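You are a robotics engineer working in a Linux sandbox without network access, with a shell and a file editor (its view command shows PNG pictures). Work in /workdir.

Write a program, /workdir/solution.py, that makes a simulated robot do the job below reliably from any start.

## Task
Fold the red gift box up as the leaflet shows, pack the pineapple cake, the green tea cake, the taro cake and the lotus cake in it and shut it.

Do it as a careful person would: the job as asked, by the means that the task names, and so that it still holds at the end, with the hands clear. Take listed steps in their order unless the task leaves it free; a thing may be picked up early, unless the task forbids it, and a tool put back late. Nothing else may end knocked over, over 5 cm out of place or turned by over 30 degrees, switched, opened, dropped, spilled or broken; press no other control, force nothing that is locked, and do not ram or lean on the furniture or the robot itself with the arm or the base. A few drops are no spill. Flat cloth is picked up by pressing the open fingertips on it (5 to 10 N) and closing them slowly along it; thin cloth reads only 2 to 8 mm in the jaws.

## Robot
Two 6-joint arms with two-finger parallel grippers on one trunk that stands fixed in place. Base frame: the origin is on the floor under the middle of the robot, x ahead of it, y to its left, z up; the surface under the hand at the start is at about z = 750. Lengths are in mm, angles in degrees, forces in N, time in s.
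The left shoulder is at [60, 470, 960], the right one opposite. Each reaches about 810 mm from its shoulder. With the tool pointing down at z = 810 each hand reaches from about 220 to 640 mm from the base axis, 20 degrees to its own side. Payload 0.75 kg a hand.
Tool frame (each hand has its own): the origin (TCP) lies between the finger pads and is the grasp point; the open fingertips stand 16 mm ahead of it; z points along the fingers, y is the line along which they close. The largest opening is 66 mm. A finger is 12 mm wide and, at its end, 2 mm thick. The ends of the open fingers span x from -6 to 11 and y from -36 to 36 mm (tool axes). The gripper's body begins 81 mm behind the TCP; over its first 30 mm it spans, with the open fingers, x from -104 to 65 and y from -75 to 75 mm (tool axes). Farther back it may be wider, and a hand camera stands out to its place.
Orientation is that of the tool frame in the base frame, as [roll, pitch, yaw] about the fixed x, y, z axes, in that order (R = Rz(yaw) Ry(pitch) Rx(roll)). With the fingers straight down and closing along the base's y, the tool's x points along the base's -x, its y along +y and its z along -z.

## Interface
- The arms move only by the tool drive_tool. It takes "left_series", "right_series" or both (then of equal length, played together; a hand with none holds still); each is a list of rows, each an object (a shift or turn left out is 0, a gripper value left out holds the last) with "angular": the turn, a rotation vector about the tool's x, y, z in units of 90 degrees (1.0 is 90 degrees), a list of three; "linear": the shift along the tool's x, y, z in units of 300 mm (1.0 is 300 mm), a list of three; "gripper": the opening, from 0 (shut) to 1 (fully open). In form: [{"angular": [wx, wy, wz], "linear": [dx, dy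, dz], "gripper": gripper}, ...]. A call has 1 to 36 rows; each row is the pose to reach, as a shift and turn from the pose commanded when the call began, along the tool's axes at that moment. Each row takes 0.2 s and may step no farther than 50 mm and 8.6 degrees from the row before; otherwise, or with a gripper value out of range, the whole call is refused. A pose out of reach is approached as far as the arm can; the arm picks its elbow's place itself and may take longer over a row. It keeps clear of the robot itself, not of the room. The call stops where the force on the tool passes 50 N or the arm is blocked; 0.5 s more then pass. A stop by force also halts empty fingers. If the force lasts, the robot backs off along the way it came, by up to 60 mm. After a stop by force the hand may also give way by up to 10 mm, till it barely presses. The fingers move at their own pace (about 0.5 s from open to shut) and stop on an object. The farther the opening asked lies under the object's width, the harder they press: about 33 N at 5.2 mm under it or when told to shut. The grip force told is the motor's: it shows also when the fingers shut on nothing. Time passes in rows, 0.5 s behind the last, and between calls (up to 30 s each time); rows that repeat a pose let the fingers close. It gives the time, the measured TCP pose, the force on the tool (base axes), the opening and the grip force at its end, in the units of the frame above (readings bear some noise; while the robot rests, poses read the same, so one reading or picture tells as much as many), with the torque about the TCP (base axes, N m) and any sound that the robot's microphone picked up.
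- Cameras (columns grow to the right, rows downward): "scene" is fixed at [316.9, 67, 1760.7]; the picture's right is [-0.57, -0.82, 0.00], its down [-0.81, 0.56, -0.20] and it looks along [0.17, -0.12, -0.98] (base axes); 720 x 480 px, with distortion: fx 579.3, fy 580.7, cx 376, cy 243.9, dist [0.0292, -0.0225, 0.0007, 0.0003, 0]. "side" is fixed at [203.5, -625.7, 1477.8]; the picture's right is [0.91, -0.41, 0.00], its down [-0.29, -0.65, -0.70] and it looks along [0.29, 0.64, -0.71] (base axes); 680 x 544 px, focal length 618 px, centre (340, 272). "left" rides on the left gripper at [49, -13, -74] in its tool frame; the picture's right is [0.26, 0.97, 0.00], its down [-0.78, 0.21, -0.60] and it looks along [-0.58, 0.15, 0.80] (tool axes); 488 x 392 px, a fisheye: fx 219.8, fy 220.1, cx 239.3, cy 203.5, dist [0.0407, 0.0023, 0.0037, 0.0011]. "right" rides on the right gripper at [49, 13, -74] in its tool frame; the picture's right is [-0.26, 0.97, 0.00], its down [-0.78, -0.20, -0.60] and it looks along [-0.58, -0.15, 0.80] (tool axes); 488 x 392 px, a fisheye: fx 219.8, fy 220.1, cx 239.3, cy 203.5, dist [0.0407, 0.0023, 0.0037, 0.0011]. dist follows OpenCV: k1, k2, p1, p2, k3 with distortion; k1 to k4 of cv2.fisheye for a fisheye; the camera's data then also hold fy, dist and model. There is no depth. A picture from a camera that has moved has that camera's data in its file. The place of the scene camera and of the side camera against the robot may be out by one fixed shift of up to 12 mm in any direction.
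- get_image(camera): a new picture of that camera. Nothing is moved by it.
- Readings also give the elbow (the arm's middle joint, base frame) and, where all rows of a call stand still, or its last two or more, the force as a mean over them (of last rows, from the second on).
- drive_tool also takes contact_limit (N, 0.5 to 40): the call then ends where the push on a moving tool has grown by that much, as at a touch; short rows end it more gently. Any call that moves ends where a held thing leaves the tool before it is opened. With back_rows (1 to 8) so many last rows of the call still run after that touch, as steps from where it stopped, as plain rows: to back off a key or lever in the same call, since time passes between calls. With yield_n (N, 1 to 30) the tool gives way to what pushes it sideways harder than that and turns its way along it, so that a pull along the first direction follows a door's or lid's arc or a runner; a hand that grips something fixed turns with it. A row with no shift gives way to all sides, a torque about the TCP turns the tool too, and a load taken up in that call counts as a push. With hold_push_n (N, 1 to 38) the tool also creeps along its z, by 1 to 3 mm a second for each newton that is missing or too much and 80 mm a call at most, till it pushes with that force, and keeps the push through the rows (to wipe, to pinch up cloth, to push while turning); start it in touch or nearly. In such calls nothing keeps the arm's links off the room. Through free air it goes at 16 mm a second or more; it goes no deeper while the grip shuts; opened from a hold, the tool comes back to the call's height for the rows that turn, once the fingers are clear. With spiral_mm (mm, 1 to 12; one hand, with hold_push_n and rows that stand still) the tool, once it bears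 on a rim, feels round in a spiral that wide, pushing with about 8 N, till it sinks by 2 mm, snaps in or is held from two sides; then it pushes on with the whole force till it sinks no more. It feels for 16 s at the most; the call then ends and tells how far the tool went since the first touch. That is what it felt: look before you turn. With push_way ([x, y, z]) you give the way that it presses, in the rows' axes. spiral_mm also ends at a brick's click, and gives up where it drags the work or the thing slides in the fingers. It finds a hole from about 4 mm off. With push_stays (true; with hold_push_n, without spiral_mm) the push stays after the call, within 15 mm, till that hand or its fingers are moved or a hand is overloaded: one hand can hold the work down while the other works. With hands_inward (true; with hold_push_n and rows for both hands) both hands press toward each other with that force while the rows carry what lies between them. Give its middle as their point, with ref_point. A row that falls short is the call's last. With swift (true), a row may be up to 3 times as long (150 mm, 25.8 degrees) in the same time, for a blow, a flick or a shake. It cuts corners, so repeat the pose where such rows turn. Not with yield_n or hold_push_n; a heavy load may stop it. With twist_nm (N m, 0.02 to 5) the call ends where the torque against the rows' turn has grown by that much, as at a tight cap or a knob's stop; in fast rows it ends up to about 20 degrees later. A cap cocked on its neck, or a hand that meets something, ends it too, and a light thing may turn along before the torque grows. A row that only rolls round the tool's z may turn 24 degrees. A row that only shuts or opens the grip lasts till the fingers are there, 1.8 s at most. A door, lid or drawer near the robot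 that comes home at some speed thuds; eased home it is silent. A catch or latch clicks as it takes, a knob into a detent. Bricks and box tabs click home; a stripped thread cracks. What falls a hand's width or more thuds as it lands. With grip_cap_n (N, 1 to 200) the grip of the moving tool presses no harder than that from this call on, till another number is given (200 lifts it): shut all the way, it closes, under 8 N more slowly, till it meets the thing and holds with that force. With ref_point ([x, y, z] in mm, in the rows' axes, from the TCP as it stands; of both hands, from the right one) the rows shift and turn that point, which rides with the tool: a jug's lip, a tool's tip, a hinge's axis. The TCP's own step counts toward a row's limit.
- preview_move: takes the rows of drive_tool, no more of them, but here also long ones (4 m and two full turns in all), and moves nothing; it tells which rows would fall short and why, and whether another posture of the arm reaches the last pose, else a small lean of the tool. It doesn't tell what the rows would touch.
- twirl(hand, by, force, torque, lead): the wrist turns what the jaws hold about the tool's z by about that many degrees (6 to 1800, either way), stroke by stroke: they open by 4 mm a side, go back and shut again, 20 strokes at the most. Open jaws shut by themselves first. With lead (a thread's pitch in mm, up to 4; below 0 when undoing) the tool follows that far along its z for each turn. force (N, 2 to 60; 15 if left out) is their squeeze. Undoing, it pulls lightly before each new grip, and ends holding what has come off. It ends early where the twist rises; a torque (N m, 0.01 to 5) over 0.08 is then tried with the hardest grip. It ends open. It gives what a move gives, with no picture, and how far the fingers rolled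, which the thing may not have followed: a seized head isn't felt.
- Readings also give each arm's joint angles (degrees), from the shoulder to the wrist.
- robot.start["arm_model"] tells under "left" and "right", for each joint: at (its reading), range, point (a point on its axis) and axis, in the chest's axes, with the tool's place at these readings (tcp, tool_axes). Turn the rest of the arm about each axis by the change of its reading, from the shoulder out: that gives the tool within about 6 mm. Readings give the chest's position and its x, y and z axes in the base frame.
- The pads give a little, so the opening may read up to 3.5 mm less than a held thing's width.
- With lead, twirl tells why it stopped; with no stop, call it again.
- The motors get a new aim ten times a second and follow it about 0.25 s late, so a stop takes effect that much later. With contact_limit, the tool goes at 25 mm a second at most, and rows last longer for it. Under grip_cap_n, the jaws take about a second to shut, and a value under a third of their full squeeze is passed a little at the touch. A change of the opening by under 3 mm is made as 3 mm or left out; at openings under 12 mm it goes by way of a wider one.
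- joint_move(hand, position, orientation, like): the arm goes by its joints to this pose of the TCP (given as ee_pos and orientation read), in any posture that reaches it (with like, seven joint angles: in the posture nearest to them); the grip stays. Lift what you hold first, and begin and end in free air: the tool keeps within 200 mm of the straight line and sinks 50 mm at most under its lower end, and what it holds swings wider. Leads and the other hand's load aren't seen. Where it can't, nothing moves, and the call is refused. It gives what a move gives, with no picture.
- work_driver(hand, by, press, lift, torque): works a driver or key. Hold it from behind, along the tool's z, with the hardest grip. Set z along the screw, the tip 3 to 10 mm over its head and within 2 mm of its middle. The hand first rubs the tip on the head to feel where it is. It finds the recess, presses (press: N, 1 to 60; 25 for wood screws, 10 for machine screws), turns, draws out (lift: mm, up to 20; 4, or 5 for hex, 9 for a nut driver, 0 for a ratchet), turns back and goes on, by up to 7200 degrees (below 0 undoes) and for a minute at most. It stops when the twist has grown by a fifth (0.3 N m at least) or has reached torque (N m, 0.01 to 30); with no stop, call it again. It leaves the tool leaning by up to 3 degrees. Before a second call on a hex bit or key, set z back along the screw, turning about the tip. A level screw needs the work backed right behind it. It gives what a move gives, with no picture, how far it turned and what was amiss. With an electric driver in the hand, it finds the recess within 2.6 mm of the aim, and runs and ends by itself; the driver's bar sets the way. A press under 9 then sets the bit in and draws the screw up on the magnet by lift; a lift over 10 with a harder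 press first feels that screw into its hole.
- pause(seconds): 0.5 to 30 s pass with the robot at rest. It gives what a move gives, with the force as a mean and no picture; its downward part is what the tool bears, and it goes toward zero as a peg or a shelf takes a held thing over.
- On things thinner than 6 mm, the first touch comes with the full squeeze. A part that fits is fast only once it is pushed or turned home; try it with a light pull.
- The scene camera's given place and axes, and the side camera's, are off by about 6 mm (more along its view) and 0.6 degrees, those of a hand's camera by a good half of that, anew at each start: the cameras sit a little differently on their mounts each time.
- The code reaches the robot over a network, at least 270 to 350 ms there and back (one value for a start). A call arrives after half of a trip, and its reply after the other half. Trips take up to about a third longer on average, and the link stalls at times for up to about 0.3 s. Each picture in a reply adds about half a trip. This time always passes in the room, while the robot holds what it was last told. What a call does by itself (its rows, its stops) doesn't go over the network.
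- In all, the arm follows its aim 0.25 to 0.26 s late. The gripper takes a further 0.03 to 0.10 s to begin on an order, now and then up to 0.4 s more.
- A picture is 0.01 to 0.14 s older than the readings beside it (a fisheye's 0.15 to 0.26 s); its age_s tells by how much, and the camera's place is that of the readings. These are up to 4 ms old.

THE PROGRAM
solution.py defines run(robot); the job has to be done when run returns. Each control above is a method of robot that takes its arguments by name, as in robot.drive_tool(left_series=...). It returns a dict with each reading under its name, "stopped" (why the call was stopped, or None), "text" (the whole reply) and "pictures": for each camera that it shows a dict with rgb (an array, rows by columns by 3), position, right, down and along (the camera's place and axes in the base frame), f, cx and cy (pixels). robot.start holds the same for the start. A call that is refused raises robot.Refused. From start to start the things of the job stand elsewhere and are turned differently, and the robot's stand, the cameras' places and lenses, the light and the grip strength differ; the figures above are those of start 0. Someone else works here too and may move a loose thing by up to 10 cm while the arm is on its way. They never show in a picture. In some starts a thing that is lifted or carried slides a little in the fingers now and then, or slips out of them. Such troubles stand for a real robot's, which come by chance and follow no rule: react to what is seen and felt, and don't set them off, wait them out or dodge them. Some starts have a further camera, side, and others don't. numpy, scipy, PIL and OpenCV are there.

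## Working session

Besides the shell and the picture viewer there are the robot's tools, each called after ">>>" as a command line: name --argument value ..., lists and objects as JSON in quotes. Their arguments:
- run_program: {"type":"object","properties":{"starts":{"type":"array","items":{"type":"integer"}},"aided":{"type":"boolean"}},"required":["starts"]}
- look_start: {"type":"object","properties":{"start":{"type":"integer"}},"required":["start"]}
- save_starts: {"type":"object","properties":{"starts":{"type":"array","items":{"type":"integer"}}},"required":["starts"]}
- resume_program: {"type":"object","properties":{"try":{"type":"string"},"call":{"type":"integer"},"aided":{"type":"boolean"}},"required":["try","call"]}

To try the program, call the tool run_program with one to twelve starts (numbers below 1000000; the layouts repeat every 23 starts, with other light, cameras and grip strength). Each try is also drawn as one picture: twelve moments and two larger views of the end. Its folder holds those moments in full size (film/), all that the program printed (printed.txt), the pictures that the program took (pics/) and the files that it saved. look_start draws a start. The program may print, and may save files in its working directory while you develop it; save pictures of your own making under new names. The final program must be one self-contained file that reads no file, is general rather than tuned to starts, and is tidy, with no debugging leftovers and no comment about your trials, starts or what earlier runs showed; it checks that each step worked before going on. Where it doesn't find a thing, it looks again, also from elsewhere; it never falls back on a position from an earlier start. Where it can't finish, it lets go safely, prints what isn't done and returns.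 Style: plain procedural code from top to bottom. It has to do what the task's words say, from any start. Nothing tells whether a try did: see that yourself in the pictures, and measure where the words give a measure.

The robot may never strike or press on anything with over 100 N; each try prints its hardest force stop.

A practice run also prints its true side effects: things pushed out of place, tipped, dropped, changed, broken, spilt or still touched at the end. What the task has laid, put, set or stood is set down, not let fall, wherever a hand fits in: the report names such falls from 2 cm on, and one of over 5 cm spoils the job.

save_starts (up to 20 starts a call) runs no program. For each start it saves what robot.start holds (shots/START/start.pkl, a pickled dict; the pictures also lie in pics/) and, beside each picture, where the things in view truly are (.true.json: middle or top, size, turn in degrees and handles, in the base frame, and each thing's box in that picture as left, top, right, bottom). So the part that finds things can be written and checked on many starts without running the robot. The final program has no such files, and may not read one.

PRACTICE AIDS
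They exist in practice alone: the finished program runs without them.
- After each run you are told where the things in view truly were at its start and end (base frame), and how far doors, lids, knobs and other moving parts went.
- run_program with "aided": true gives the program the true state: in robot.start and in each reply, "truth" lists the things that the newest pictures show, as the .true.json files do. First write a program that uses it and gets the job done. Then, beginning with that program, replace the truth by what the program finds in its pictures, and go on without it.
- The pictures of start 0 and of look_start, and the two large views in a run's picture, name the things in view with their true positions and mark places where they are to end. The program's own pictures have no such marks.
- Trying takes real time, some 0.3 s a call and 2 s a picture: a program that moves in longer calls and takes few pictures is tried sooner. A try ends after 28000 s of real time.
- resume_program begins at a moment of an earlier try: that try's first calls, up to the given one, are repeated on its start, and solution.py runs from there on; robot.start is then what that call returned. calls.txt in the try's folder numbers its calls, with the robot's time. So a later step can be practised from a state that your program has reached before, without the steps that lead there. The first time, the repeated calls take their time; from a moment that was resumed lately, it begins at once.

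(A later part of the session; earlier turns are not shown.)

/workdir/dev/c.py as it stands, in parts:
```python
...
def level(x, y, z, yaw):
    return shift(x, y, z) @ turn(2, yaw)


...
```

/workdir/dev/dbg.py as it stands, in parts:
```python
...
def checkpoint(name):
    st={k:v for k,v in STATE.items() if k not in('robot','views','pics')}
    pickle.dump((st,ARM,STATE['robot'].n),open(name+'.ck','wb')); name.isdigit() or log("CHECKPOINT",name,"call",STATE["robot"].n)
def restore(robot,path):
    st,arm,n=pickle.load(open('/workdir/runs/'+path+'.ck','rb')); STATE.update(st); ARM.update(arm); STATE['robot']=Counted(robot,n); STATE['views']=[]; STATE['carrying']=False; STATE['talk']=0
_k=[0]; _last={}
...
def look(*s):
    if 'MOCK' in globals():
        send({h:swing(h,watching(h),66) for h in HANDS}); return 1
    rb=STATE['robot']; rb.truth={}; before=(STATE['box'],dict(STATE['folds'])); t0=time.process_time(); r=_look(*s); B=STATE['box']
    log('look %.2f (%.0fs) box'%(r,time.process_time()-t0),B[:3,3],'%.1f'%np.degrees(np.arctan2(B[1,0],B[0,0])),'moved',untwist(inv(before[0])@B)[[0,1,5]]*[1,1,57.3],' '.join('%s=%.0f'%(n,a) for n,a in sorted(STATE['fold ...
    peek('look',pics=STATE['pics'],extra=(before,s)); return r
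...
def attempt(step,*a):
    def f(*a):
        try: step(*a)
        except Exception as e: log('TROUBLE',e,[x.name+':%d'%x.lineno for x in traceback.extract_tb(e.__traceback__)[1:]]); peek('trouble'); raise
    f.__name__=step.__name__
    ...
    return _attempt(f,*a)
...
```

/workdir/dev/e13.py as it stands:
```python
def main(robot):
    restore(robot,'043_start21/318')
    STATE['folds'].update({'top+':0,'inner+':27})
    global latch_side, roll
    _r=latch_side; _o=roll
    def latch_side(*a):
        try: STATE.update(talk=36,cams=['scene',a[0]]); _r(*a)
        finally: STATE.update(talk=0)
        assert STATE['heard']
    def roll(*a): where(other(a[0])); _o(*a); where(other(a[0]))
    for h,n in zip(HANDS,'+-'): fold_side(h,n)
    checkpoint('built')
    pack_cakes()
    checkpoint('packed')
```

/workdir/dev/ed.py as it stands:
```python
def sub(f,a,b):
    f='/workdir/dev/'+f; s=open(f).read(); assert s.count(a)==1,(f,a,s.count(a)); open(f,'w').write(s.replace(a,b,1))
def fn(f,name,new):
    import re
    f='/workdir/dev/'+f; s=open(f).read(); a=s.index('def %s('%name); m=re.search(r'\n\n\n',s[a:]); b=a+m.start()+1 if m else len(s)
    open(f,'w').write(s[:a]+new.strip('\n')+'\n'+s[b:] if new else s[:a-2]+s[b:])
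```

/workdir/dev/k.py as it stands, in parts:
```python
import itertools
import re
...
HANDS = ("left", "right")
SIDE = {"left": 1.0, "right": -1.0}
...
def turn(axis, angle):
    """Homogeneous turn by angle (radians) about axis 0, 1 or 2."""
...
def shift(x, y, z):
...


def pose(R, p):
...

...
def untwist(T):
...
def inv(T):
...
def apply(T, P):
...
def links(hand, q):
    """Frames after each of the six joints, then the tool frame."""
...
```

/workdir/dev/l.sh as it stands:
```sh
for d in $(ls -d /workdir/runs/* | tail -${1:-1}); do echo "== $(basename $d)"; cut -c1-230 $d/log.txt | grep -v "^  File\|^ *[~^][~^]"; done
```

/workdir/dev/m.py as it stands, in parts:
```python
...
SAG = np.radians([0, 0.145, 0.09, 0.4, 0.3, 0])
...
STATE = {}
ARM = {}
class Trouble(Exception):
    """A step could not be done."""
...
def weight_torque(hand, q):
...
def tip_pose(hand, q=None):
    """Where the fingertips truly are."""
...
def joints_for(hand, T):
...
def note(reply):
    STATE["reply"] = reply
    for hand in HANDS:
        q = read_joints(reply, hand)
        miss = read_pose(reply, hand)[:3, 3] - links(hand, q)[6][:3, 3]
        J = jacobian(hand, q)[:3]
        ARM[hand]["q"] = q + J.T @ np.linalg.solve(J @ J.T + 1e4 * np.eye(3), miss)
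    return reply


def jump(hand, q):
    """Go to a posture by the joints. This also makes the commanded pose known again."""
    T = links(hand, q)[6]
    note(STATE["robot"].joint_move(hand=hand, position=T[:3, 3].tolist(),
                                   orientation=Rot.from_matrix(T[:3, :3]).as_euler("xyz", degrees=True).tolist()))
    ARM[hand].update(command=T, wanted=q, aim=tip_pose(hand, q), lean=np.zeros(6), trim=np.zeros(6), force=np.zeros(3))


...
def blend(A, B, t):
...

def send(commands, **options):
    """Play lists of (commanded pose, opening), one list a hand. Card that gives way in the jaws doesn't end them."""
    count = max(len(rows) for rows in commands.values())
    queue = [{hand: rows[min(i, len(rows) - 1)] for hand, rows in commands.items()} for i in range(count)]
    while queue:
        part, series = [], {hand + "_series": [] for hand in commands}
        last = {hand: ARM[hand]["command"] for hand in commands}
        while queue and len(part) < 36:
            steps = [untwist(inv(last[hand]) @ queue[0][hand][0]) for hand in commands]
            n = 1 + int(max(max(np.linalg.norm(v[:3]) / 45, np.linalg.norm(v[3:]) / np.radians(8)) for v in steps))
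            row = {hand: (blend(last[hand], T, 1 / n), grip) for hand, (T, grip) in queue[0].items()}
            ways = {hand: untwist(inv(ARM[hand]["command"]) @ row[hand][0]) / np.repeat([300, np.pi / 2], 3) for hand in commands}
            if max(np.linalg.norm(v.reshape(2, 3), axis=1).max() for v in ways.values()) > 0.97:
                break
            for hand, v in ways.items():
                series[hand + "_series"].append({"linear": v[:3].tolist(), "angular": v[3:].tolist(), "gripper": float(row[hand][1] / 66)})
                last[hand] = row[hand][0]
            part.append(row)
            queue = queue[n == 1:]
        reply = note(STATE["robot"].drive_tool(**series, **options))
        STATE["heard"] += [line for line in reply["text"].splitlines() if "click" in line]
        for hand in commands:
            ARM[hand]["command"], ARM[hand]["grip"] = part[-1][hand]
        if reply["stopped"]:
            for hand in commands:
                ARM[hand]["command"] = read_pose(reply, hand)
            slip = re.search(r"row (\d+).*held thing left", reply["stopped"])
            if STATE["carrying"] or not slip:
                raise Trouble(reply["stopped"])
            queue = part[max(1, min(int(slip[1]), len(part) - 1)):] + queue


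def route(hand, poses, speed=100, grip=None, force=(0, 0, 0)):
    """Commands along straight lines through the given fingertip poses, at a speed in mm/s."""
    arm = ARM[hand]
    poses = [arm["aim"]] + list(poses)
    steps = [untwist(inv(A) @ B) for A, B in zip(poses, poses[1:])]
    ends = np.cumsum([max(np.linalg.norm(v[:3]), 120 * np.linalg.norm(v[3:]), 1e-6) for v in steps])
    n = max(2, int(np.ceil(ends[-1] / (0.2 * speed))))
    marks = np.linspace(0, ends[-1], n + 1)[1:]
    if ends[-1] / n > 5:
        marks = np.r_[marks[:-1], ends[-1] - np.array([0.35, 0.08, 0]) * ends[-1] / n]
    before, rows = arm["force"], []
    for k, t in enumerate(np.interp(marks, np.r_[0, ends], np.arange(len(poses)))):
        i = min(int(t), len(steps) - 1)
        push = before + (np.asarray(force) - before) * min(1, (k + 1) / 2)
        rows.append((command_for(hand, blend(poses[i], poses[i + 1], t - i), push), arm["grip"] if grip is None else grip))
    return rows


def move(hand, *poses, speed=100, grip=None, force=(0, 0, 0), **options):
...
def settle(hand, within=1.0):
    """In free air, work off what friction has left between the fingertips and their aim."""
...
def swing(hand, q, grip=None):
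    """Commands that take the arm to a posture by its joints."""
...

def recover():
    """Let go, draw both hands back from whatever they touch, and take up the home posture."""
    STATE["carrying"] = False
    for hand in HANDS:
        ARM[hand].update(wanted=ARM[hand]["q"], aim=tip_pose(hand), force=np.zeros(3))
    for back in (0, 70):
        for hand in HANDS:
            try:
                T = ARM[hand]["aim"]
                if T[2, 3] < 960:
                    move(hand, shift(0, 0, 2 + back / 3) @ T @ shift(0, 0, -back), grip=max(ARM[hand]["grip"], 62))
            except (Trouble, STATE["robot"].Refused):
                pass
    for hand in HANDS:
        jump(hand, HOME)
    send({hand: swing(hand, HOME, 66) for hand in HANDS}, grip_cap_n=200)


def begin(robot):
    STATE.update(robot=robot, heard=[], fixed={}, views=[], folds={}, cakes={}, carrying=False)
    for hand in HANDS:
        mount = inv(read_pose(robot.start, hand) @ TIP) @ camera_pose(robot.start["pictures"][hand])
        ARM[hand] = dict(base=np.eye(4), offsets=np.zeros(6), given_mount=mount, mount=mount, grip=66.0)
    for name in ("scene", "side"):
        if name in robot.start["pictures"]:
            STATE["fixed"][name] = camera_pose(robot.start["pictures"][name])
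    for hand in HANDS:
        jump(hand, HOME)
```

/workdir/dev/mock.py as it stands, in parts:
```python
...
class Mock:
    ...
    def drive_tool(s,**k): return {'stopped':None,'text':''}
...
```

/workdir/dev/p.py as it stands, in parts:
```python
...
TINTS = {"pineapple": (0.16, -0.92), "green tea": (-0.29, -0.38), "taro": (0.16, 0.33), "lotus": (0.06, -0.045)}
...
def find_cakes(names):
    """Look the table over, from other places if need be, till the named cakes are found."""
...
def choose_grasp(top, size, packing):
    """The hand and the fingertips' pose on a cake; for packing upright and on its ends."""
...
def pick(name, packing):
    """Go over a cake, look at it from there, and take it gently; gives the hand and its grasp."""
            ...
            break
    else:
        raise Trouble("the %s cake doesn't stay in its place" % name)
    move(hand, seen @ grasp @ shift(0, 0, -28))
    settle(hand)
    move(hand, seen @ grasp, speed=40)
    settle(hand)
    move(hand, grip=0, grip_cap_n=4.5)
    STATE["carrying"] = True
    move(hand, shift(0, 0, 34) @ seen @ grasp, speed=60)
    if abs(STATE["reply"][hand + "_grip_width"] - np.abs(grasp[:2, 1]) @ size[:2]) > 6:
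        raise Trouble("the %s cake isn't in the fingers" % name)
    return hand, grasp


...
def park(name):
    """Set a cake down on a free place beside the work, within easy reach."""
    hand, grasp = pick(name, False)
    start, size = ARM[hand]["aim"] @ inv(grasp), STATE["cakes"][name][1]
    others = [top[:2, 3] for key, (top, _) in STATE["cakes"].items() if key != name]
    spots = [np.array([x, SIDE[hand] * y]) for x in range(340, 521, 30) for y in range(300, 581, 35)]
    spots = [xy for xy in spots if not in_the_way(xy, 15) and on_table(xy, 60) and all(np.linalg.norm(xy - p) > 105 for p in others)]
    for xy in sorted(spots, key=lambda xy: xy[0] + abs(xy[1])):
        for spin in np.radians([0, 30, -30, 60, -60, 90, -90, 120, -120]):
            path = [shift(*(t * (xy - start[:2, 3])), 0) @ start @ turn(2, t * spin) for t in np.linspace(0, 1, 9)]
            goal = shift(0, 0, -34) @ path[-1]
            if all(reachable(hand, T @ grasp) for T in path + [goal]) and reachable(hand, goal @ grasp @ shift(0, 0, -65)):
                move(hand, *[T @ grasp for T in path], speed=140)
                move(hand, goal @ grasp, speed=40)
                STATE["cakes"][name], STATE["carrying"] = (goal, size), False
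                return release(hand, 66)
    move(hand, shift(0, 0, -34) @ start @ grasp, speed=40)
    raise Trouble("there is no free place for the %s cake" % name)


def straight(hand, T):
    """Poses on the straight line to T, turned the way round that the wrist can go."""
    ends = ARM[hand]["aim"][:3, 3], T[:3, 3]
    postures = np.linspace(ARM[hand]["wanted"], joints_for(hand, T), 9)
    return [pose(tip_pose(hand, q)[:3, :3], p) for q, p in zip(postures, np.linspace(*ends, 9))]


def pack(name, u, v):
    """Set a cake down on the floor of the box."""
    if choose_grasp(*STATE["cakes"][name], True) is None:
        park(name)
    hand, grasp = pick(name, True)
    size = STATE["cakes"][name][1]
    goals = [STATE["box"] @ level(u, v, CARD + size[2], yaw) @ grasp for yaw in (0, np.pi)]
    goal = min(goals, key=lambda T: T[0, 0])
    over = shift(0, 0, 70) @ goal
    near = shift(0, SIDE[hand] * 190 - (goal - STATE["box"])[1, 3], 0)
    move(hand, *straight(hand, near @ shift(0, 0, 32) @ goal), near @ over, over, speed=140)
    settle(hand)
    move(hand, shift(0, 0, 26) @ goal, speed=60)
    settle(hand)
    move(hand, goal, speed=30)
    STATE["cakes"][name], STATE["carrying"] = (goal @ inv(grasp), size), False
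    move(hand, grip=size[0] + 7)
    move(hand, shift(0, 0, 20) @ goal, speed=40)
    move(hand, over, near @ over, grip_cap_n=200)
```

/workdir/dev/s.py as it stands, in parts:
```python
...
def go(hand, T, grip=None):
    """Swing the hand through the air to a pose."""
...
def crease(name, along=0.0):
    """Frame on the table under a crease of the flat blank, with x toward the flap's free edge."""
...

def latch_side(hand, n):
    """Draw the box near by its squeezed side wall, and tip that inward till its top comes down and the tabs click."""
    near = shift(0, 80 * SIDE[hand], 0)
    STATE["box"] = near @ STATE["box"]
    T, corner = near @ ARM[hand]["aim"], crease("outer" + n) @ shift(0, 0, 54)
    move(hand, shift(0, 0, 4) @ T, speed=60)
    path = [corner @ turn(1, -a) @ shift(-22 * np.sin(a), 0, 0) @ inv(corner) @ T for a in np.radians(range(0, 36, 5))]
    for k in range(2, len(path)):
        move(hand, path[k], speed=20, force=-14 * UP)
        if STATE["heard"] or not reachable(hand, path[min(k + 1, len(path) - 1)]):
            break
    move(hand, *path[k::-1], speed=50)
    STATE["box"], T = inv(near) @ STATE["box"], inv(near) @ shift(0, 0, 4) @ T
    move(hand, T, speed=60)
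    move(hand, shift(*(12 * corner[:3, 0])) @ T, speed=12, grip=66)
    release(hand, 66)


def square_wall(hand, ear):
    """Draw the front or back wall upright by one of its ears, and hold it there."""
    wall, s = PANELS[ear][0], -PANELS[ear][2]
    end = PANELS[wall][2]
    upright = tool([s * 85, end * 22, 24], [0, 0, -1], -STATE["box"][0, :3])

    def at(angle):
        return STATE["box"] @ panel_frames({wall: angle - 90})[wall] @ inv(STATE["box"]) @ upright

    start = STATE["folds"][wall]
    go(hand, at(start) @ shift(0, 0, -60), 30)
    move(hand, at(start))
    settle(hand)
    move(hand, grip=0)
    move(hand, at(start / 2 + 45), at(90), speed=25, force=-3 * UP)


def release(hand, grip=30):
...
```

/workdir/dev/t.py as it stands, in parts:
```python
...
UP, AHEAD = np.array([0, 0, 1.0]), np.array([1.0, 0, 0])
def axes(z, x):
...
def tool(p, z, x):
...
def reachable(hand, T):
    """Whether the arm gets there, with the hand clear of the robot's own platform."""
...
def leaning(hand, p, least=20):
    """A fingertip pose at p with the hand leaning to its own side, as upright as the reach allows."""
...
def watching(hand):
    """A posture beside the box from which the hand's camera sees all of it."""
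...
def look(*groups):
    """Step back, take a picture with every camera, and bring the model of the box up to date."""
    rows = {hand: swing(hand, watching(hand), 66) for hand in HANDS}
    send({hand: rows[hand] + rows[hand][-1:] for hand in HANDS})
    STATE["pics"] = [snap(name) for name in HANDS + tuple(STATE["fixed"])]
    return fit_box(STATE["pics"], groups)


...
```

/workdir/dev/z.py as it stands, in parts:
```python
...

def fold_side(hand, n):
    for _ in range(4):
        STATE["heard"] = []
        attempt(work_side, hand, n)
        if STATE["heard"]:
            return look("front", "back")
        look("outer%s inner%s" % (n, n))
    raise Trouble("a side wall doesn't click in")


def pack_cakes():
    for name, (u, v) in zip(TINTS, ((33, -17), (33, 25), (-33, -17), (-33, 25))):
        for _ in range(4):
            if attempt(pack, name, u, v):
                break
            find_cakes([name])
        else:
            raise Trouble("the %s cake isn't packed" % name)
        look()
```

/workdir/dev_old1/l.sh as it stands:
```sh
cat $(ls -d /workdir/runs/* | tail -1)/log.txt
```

```bash
cd /workdir/dev
python3 - <<'E'
from ed import *
fn('m.py','send','''
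def send(commands, **options):
    """Play lists of (commanded pose, opening), one list a hand. Card that gives way in the jaws doesn't end them."""
    count = max(len(rows) for rows in commands.values())
    queue = [{hand: rows[min(i, len(rows) - 1)] for hand, rows in commands.items()} for i in range(count)]
    while queue:
        part, series = [], {hand + "_series": [] for hand in queue[0]}
        last = {hand: ARM[hand]["command"] for hand in queue[0]}
        while queue and len(part) < 36:
            steps = [untwist(inv(last[hand]) @ queue[0][hand][0]) for hand in last]
            n = 1 + int(max(max(np.linalg.norm(v[:3]) / 45, np.linalg.norm(v[3:]) / np.radians(8)) for v in steps))
            row = {hand: (blend(last[hand], T, 1 / n), grip) for hand, (T, grip) in queue[0].items()}
            ways = {hand: untwist(inv(ARM[hand]["command"]) @ row[hand][0]) / np.repeat([300, np.pi / 2], 3) for hand in last}
            if max(np.linalg.norm(v.reshape(2, 3), axis=1).max() for v in ways.values()) > 0.97:
                break
            for hand, v in ways.items():
                series[hand + "_series"].append({"linear": v[:3].tolist(), "angular": v[3:].tolist(), "gripper": float(row[hand][1] / 66)})
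                last[hand] = row[hand][0]
            part.append(row)
            queue = queue[n == 1:]
        reply = note(STATE["robot"].drive_tool(**series, **options))
        STATE["heard"] += [line for line in reply["text"].splitlines() if "click" in line]
        for hand in last:
            ARM[hand]["command"], ARM[hand]["grip"] = part[-1][hand]
        if reply["stopped"]:
            held = {hand: (arm["command"], arm["grip"]) for hand, arm in ARM.items()}
            for hand, arm in ARM.items():
                arm.update(command=links(hand, arm["q"] - SAG * weight_torque(hand, arm["q"]))[6], guessed=True)
            slip = re.search(r"row (\\d+).*held thing left", reply["stopped"])
            if STATE["carrying"] or not slip:
                raise Trouble(reply["stopped"])
            queue = [{**held, **row} for row in part[int(slip[1]) - 1:] + queue]
''')
sub('m.py','trim=np.zeros(6), force=np.zeros(3))','trim=np.zeros(6), force=np.zeros(3),\n                     guessed=False)')
sub('t.py','''    STATE["pics"] =''','''    for hand in HANDS:
        if ARM[hand]["guessed"]:
            jump(hand, watching(hand))
    STATE["pics"] =''')
sub('dbg.py',"STATE['talk']=0","STATE['talk']=0; [a.setdefault('guessed',False) for a in ARM.values()]")
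fn('s.py','latch_side','''
def latch_side(hand, n):
    """Draw the box near by its squeezed side wall, and tip that inward till its top comes down and the tabs click."""
    near = shift(0, 45 * SIDE[hand] - STATE["box"][1, 3], 0)
    STATE["box"] = near @ STATE["box"]
    T, corner = near @ tip_pose(hand), crease("outer" + n) @ shift(0, 0, 54)
    move(hand, T, speed=60)
    for a in np.radians(range(10, 41, 5)):
        tipped, clicked = corner @ turn(1, -a) @ shift(-22 * np.sin(a), 0, 0) @ inv(corner) @ T, bool(STATE["heard"])
        if reachable(hand, tipped):
            move(hand, tipped, speed=20, force=-14 * UP)
        if clicked:
            break
    move(hand, grip=40)
    move(hand, T)
    release(hand, 60)
''')
fn('z.py','fold_side','''
def fold_side(hand, n):
    for _ in range(4):
        STATE["heard"] = []
        attempt(work_side, hand, n)
        look("outer%s inner%s" % (n, n), "front", "back")
        if STATE["heard"] and STATE["folds"]["outer" + n] > 80:
            STATE["folds"].update({name + n: 90 for name in ("outer", "top", "inner", "fear", "bear")})
            return
    raise Trouble("a side wall doesn't click in")
''')
E
./mk.sh e13.py
```

```text
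(no output)
```

>>> resume_program --try "043_start21" --call 318 --aided true

```text
start 21: the program ran to its end; ended at 964 s after 237 calls; force stops 0; side effects: pineapple cake was let fall 3 cm into its place; picture: runs/047_start21/film.png
truly, at the start (base frame, mm): red gift box middle [356.0, 37.0, 748.0], turned -89.0 degrees; pineapple cake middle [311.0, 292.0, 757.0], turned -75.0 degrees; red gift box inside top [360.0, 37.0, 749.0], turned -89.0 degrees; green tea cake middle [508.0, 267.0, 757.0], turned 103.0 degrees; taro cake middle [426.0, -216.0, 757.0], turned -149.0 degrees; lotus cake middle [440.0, -312.0, 757.0], turned -125.0 degrees; red gift box right inner wall middle [360.0, -137.0, 748.0], turned to 0.0 degrees (shut 90.0, open 0.0); red gift box right wall top middle [359.0, -108.0, 748.0], turned to 0.0 degrees (shut 90.0, open 0.0); red gift box right outer wall middle [359.0, -78.0, 748.0], turned to -0.0 degrees (shut 90.0, open 0.0); red gift box right front ear middle [280.0, -73.0, 748.0], turned to -0.0 degrees (shut 90.0, open 0.0); red gift box right back ear middle [438.0, -70.0, 748.0], turned to 0.0 degrees (shut 90.0, open 0.0); red gift box front wall middle [276.0, 35.0, 748.0], turned to 0.0 degrees (shut 90.0, open 0.0); red gift box left front ear middle [275.0, 144.0, 748.0], turned to -0.0 degrees (shut 90.0, open 0.0); red gift box left outer wall middle [354.0, 152.0, 748.0], turned to -0.0 degrees (shut 90.0, open 0.0); red gift box left wall top middle [353.0, 182.0, 748.0], turned to 0.0 degrees (shut 90.0, open 0.0); red gift box left inner wall middle [353.0, 211.0, 748.0], turned to 0.0 degrees (shut 90.0, open 0.0)
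truly, at the end (base frame, mm): red gift box middle [418.0, -38.0, 748.0], turned 91.0 degrees; pineapple cake middle [336.0, 336.0, 757.0], turned -76.0 degrees; red gift box inside top [414.0, -38.0, 749.0], turned 91.0 degrees; green tea cake middle [454.0, 339.0, 757.0], turned 103.0 degrees; taro cake middle [343.0, -369.0, 757.0], turned -148.0 degrees; lotus cake middle [440.0, -312.0, 757.0], turned -125.0 degrees; red gift box left lid wing middle [331.0, -136.0, 840.0], turned to 1.0 degrees (shut 90.0, open 0.0); red gift box left wall top middle [420.0, -123.0, 801.0], turned to 93.1 degrees (shut 90.0, open 0.0)
truly, parts that move: red gift box right inner wall turns from 90 (shut) to 0 (open) degrees: 0 at the start, 0 to 127.4 on the way, 99.2 at the end; red gift box right wall top turns from 90 (shut) to 0 (open) degrees: 0 at the start, 0 to 81.5 on the way, 80 at the end; red gift box right outer wall turns from 90 (shut) to 0 (open) degrees: -0 at the start, -0 to 90.6 on the way, 89.6 at the end; red gift box right front ear turns from 90 (shut) to 0 (open) degrees: -0 at the start, -0 to 90.1 on the way, 89.5 at the end; red gift box right back ear turns from 90 (shut) to 0 (open) degrees: 0 at the start, 0 to 90.4 on the way, 89.5 at the end; red gift box front wall turns from 90 (shut) to 0 (open) degrees: 0 at the start, 0 to 89.1 on the way, 89.1 at the end; red gift box left front ear turns from 90 (shut) to 0 (open) degrees: -0 at the start, -0 to 90.6 on the way, 89.5 at the end; red gift box left outer wall turns from 90 (shut) to 0 (open) degrees: -0 at the start, -0 to 90.6 on the way, 89.5 at the end
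pack: a place is out of the left hand's reach False
pack: a place is out of the left hand's reach False
pack: a place is out of the left hand's reach False
pack: a place is out of the left hand's reach False
EXC
```

```bash
cd /workdir; dev/l.sh | head -70
```

```text
== 047_start21
>> 318 work_side left +
    r at [-85.6  22.6  23.8] aim [-85.  22.  24.] F [-2.7  2.3 11.6] w 1.9
   ! 336 stopped in row 36 (left hand): the held thing left the tool; the commanded pose is now the measured one
    r at [-86.3  22.   23. ] aim [-85.  22.  24.] F [-0.  -0.7 14.1] w 1.9
    l at [80.7 -1.4 25. ] aim [81.8 -2.9 25.5] F [-5.6 -4.9 -1.9] w 8.2
#0 t: back=92 bear+=90 fear+=90 front=81 inner+=121 lid=-44 outer+=90 top+=58 | box 406 43 750 91 t1
    l at [81.6 -2.1 24.8] aim [83.1 -2.9 24.1] F [ 7.1  6.8 17.7] w 9.8
#1 t: inner+=113 top+=67 | box 406 44 748 91 t0
    l at [81.9 -3.  24.3] aim [83.9 -2.9 23.3] F [ 7.7  6.6 19.6] w 12.0
#2 t: inner+=107 top+=74 | box 406 43 748 91 t0
   ! 352 heard: click, click
    l at [82.4 -3.6 23.9] aim [84.9 -2.9 22.4] F [ 8.6  6.2 18.5] w 15.1
#3 t: front=83 inner+=100 top+=80 | box 407 42 748 91 t0
    l at [83.5 -3.8 23.4] aim [86.1 -2.9 21.5] F [ 7.7  6.  19.1] w 18.0
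#4 t:  | box 407 42 748 91 t0
    l at [88.5 -1.1 14.9] aim [86.1 -2.9 21.5] F [4.5 2.8 0.1] w 40.1
#5 t: front=88 | box 406 43 748 91 t0
    l at [83.5 -1.9 23. ] aim [81.8 -2.9 25.5] F [-5.6 -5.3 -3. ] w 40.1
#6 t:  | box 406 42 748 91 t0
    l at [83.7 -1.6 23.1] aim [81.8 -2.9 25.5] F [ 1.3  1.9 -1. ] w 60.0
#7 t:  | box 406 42 748 91 t0
    l at [82.7 -2.9 88.6] aim [82.4 -2.2 90.4] F [ 1.  -1.  -4.2] w 60.0
#8 t:  | box 406 42 748 91 t0
look 0.72 (1s) box [408.2  39.1 746.5] 90.2 moved [-6. -1. -1.] back=91 bear+=90 bear-=94 fear+=87 fear-=80 front=90 inner+=84 lid=-44 outer+=90 top+=90
#9 look: bear-=88 fear-=79 | box 406 42 748 91 t0
>> 377 work_side right -
look 0.72 (0s) box [409.1  43.3 746.5] 90.3 moved [ 4.2 -0.9  0.1] back=91 bear+=90 bear-=94 fear+=88 fear-=81 front=90 inner+=90 inner-=31 lid=-44 outer+=90 top+=90
#10 look: inner-=26 top-=2 | box 407 47 748 91 t0
>> 395 work_side right -
    l at [26.2  1.9  3.3] aim [25.   0.   4.5] F [ 0.9 -0.3 18.2] w 0.0
    l at [29.2 -1.7  3.1] aim [25.   0.   4.5] F [ 1.9 -0.  19.8] w 0.0
    r at [-82.4  -8.6  29.5] aim [-82.4  -7.9  29.8] F [ 6.8 -6.2 -3.6] w 8.2
#11 t: fear-=90 inner-=123 outer-=91 top-=56 | box 416 -37 754 92 t4
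    r at [-84.5  -8.3  28. ] aim [-82.9  -7.9  28.5] F [-7.8  6.9 15.1] w 9.6
#12 t: inner-=112 top-=68 | box 417 -40 748 91 t0
    r at [-83.9  -8.7  27.8] aim [-83.3  -7.9  27.6] F [-7.3  4.5 13.1] w 12.0
#13 t: inner-=103 top-=78 | box 417 -39 748 91 t0
   ! 416 heard: click, click
    r at [-84.1  -9.3  27.4] aim [-83.9  -7.9  26.7] F [-7.1  6.  14. ] w 14.6
#14 t: inner-=93 top-=87 | box 418 -38 748 91 t0
    r at [-84.6  -9.3  26.9] aim [-84.7  -7.9  25.6] F [-9.4  7.3 15.6] w 17.0
#15 t: inner-=86 top-=95 | box 418 -38 748 91 t0
    r at [-87.4  -7.2  20.4] aim [-84.7  -7.9  25.6] F [-0.7  0.5 -0.6] w 40.1
#16 t: top-=93 | box 418 -38 748 91 t0
    r at [-82.1  -7.6  30.3] aim [-82.4  -7.9  29.8] F [ 7.  -6.1 -2.7] w 40.1
#17 t:  | box 418 -38 748 91 t0
    r at [-82.1  -8.   30.7] aim [-82.4  -7.9  29.8] F [ 4.8 -5.2 -2.7] w 60.0
#18 t:  | box 418 -38 748 91 t0
    r at [-84.5  -6.4  94.6] aim [-83.2  -6.7  94.8] F [-0.2 -0.2 -2.6] w 60.0
#19 t:  | box 418 -38 748 91 t0
look 0.71 (1s) box [418.7 -41.4 746.5] 90.6 moved [ 3.5 -9.6  0.3] back=91 bear+=79 bear-=91 fear+=79 fear-=86 front=91 inner+=90 inner-=84 lid=-44 outer+=90 outer-=90 top+=90 top-=90
#20 look:  | box 418 -38 748 91 t0
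CHECKPOINT built call 439
>> 439 pack pineapple
  near pineapple [339. 334.] err [ 4.8 -2.3] -1 
TROUBLE a place is out of the left hand's reach False ['pack:1177', 'move:376', 'route:371', 'command_for:311', 'joints_for:285']
#21 trouble:  | box 418 -38 748 91 t0
found (1s, 8 pics) p[341. 334.] err [ 5.5 -3.2] 0 
>> 467 pack pineapple
  near pineapple [339. 334.] err [ 3.8 -2.6] 0 
TROUBLE a place is out of the left hand's reach False ['pack:1177', 'move:376', 'route:371', 'command_for:311', 'joints_for:285']
#22 trouble:  | box 418 -38 748 91 t0
found (1s, 8 pics) p[340. 334.] err [ 4.6 -3.4] -1 
>> 497 pack pineapple
  near pineapple [340. 335.] err [ 4.9 -2.4] -1 
TROUBLE a place is out of the left hand's reach False ['pack:1177', 'move:376', 'route:371', 'command_for:311', 'joints_for:285']
#23 trouble:  | box 418 -38 748 91 t0
found (1s, 8 pics) p[339. 334.] err [ 5.3 -2.9] -1 
>> 527 pack pineapple
```

```bash
cd /workdir/dev; python3 - <<'E'
from ed import *
sub('s.py','''def square_wall(''','''def press_tops():
    """Press the tops of both side walls home."""
    poses = {hand: leaning(hand, apply(STATE["box"], [82 * SIDE[hand], 0, 57]), 15) for hand in HANDS}
    send({hand: swing(hand, joints_for(hand, shift(0, 0, 25) @ T), 0) for hand, T in poses.items()})
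    for hand in HANDS:
        settle(hand)
    send({hand: route(hand, [T], 30) + route(hand, [T], force=-12 * UP) + 3 * route(hand, [T], force=-26 * UP)[-1:] for hand, T in poses.items()})
    send({hand: route(hand, [T]) + route(hand, [shift(0, 0, 40) @ T]) for hand, T in poses.items()})


def bring(hand, goal):
    """Take the finished tray by the side wall next to the hand, and slide it to a pose."""
    grasp = pose(axes(-UP, [0, 1, 0]), [85 * SIDE[hand], 0, 32])
    go(hand, STATE["box"] @ grasp @ shift(0, 0, -60), 34)
    move(hand, STATE["box"] @ grasp)
    move(hand, grip=0)
    move(hand, shift(0, 0, 1) @ goal @ grasp, speed=70)
    settle(hand, 2)
    release(hand, 34)
    STATE["box"] = goal


def square_wall(''')
sub('p.py','STATE["carrying"] = True','STATE["carrying"] = hand, seen @ grasp')
sub('p.py','(goal, size), False','(goal, size), None'); sub('p.py','size), False','size), None'); sub('m.py','carrying=False','carrying=None')
sub('m.py','''    STATE["carrying"] = False
    for hand in HANDS:
        ARM[hand].update(wanted=ARM[hand]["q"], aim=tip_pose(hand), force=np.zeros(3))
''','''    for hand in HANDS:
        ARM[hand].update(wanted=ARM[hand]["q"], aim=tip_pose(hand), force=np.zeros(3))
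    if STATE["carrying"]:
        (hand, T), STATE["carrying"] = STATE["carrying"], None
        with contextlib.suppress(Trouble, STATE["robot"].Refused):
            if STATE["reply"][hand + "_grip_width"] > 15:
                move(hand, shift(0, 0, 75 + (T - tip_pose(hand))[2, 3]) @ tip_pose(hand))
                move(hand, *straight(hand, shift(0, 0, 75) @ T), T)
''')
sub('m.py','''            try:
                T = ARM''','''            with contextlib.suppress(Trouble, STATE["robot"].Refused):
                T = ARM''')
sub('m.py','''            except (Trouble, STATE["robot"].Refused):
                pass
''','')
sub('k.py','import itertools','import contextlib\nimport itertools')
fn('p.py','straight','')
sub('m.py','def recover():','''def straight(hand, T):
    """Poses on the straight line to T, turned the way round that the wrist can go."""
    ends = ARM[hand]["aim"][:3, 3], T[:3, 3]
    postures = np.linspace(ARM[hand]["wanted"], joints_for(hand, T), 9)
    return [pose(tip_pose(hand, q)[:3, :3], p) for q, p in zip(postures, np.linspace(*ends, 9))]


def recover():''')
sub('p.py','''    hand, grasp = pick(name, True)
''','''    hand = choose_grasp(*STATE["cakes"][name], True)[0]
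    goal = level(STATE["bench"][0, 3] + 10, 45 * SIDE[hand], STATE["box"][2, 3], np.pi / 2)
    if not reachable(hand, tool([u - 12 * SIDE[hand], v, 90], -UP, [0, 1, 0])):
        bring(hand, goal)
        look()
    hand, grasp = pick(name, True)
''')
fn('z.py','pack_cakes','''
def pack_cakes():
    names = sorted(TINTS, key=lambda name: STATE["cakes"][name][0][1, 3])
    for name, (u, v) in zip(names, ((-33, -17), (-33, 25), (33, -17), (33, 25))):
        for _ in range(4):
            if attempt(pack, name, u, v):
                break
            find_cakes([name])
        else:
            raise Trouble("the %s cake isn't packed" % name)
        look()
''')
E
cat > e13.py <<'E'
def main(robot):
    restore(robot,'047_start21/built')
    press_tops(); look()
    pack_cakes()
    checkpoint('packed')
E
./mk.sh e13.py
```

```text
(no output)
```

>>> resume_program --try "047_start21" --call 439 --aided true

```text
start 21: the program ran to its end; ended at 1053 s after 134 calls; force stops 0; side effects: none; picture: runs/048_start21/film.png
truly, at the start (base frame, mm): red gift box middle [356.0, 37.0, 748.0], turned -89.0 degrees; pineapple cake middle [311.0, 292.0, 757.0], turned -75.0 degrees; red gift box inside top [360.0, 37.0, 749.0], turned -89.0 degrees; green tea cake middle [508.0, 267.0, 757.0], turned 103.0 degrees; taro cake middle [426.0, -216.0, 757.0], turned -149.0 degrees; lotus cake middle [440.0, -312.0, 757.0], turned -125.0 degrees; red gift box right inner wall middle [360.0, -137.0, 748.0], turned to 0.0 degrees (shut 90.0, open 0.0); red gift box right wall top middle [359.0, -108.0, 748.0], turned to 0.0 degrees (shut 90.0, open 0.0); red gift box right outer wall middle [359.0, -78.0, 748.0], turned to -0.0 degrees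 (shut 90.0, open 0.0); red gift box right front ear middle [280.0, -73.0, 748.0], turned to -0.0 degrees (shut 90.0, open 0.0); red gift box right back ear middle [438.0, -70.0, 748.0], turned to 0.0 degrees (shut 90.0, open 0.0); red gift box front wall middle [276.0, 35.0, 748.0], turned to 0.0 degrees (shut 90.0, open 0.0); red gift box left front ear middle [275.0, 144.0, 748.0], turned to -0.0 degrees (shut 90.0, open 0.0); red gift box left outer wall middle [354.0, 152.0, 748.0], turned to -0.0 degrees (shut 90.0, open 0.0); red gift box left wall top middle [353.0, 182.0, 748.0], turned to 0.0 degrees (shut 90.0, open 0.0); red gift box left inner wall middle [353.0, 211.0, 748.0], turned to 0.0 degrees (shut 90.0, open 0.0)
truly, at the end (base frame, mm): red gift box middle [358.0, 55.0, 748.0], turned 90.0 degrees; pineapple cake middle [378.0, 86.0, 760.0], turned -90.0 degrees; red gift box inside top [354.0, 55.0, 749.0], turned 90.0 degrees; green tea cake middle [339.0, 87.0, 760.0], turned 90.0 degrees; taro cake middle [377.0, 20.0, 760.0], turned -90.0 degrees; lotus cake middle [334.0, 19.0, 760.0], turned -89.0 degrees; red gift box left lid wing middle [269.0, -42.0, 839.0], turned to 1.0 degrees (shut 90.0, open 0.0); red gift box right lid wing middle [267.0, 150.0, 839.0], turned to 1.0 degrees (shut 90.0, open 0.0); red gift box right wall top middle [358.0, 140.0, 801.0], turned to 84.5 degrees (shut 90.0, open 0.0); red gift box left wall top middle [359.0, -31.0, 801.0], turned to 93.1 degrees (shut 90.0, open 0.0); red gift box left outer wall middle [359.0, -34.0, 775.0], turned to 89.5 degrees (shut 90.0, open 0.0); red gift box right outer wall middle [358.0, 143.0, 775.0], turned to 89.5 degrees (shut 90.0, open 0.0); red gift box right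 inner wall middle [358.0, 136.0, 775.0], turned to 94.7 degrees (shut 90.0, open 0.0); red gift box left inner wall middle [359.0, -27.0, 774.0], turned to 86.1 degrees (shut 90.0, open 0.0); red gift box lid middle [268.0, 54.0, 839.0], turned to -44.6 degrees (shut 90.0, open 0.0); red gift box tuck flap middle [216.0, 53.0, 892.0], turned to -1.0 degrees (shut 90.0, open 0.0)
truly, parts that move: red gift box right inner wall turns from 90 (shut) to 0 (open) degrees: 0 at the start, 0 to 127.4 on the way, 94.7 at the end; red gift box right wall top turns from 90 (shut) to 0 (open) degrees: 0 at the start, 0 to 88.2 on the way, 84.5 at the end; red gift box right outer wall turns from 90 (shut) to 0 (open) degrees: -0 at the start, -0 to 90.6 on the way, 89.5 at the end; red gift box right front ear turns from 90 (shut) to 0 (open) degrees: -0 at the start, -0 to 90.1 on the way, 89.5 at the end; red gift box right back ear turns from 90 (shut) to 0 (open) degrees: 0 at the start, 0 to 90.4 on the way, 89.5 at the end; red gift box front wall turns from 90 (shut) to 0 (open) degrees: 0 at the start, 0 to 89.4 on the way, 89.4 at the end; red gift box left front ear turns from 90 (shut) to 0 (open) degrees: -0 at the start, -0 to 90.6 on the way, 89.5 at the end; red gift box left outer wall turns from 90 (shut) to 0 (open) degrees: -0 at the start, -0 to 90.6 on the way, 89.5 at the end
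```

```bash
cd /workdir; dev/l.sh | head -40; dev/pk.sh 0 4
```

```text
== 048_start21
look 0.70 (0s) box [417.9 -40.5 746.5] 90.6 moved [0.9 0.8 0.1] back=91 bear+=79 bear-=90 fear+=79 fear-=89 front=91 inner+=90 inner-=90 lid=-44 outer+=90 outer-=91 top+=90 top-=90
#0 look: bear+=90 bear-=90 inner+=92 inner-=86 lid=-44 outer+=90 outer-=90 top+=87 top-=93 | box 417 -37 748 91 t0
>> 449 pack taro
  near taro [ 339. -371.] err [-3.6 -2. ] 0 
look 0.68 (0s) box [418.6 -43.9 746.5] 90.0 moved [-3.4 -0.6 -0.6] back=91 bear+=79 bear-=88 fear+=79 fear-=86 front=91 inner+=90 inner-=90 lid=-44 outer+=90 outer-=90 top+=90 top-=90
#1 look:  | box 418 -40 748 91 t0
>> 478 pack lotus
  near lotus [ 437. -315.] err [-2.6 -2.9] -1 
look 0.64 (0s) box [418.2 -46.8 746.5] 90.1 moved [-2.9  0.3  0.1] back=90 bear+=79 bear-=87 fear+=79 fear-=84 front=91 inner+=90 inner-=90 lid=-44 outer+=90 outer-=90 top+=90 top-=90
#2 look:  | box 417 -43 748 91 t0
>> 500 pack pineapple
look 0.66 (0s) box [360.8  45.2 746.5] 89.6 moved [ 0.2 -0.8 -0.4] back=90 bear+=77 bear-=85 fear+=76 fear-=84 front=92 inner+=90 inner-=90 lid=-44 outer+=90 outer-=91 top+=90 top-=90
#3 look: inner+=95 top+=84 | box 359 48 748 90 t0
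  near pineapple [338. 333.] err [ 3.8 -2.6] -1 
look 0.63 (0s) box [361.3  49.3 746.5] 89.9 moved [ 4.  -0.5  0.3] back=90 bear+=77 bear-=84 fear+=77 fear-=81 front=92 inner+=90 inner-=90 lid=-44 outer+=90 outer-=91 top+=90 top-=90
#4 look:  | box 359 52 748 91 t0
>> 542 pack green tea
  near green tea [456. 334.] err [ 1.6 -4.9] -1 
look 0.59 (0s) box [360.7  51.9 746.5] 89.7 moved [ 2.6  0.7 -0.2] back=90 bear+=77 bear-=85 fear+=76 fear-=85 front=92 inner+=90 inner-=90 lid=-44 outer+=90 outer-=91 top+=90 top-=90
#5 look:  | box 358 55 748 90 t0
CHECKPOINT packed call 573
```

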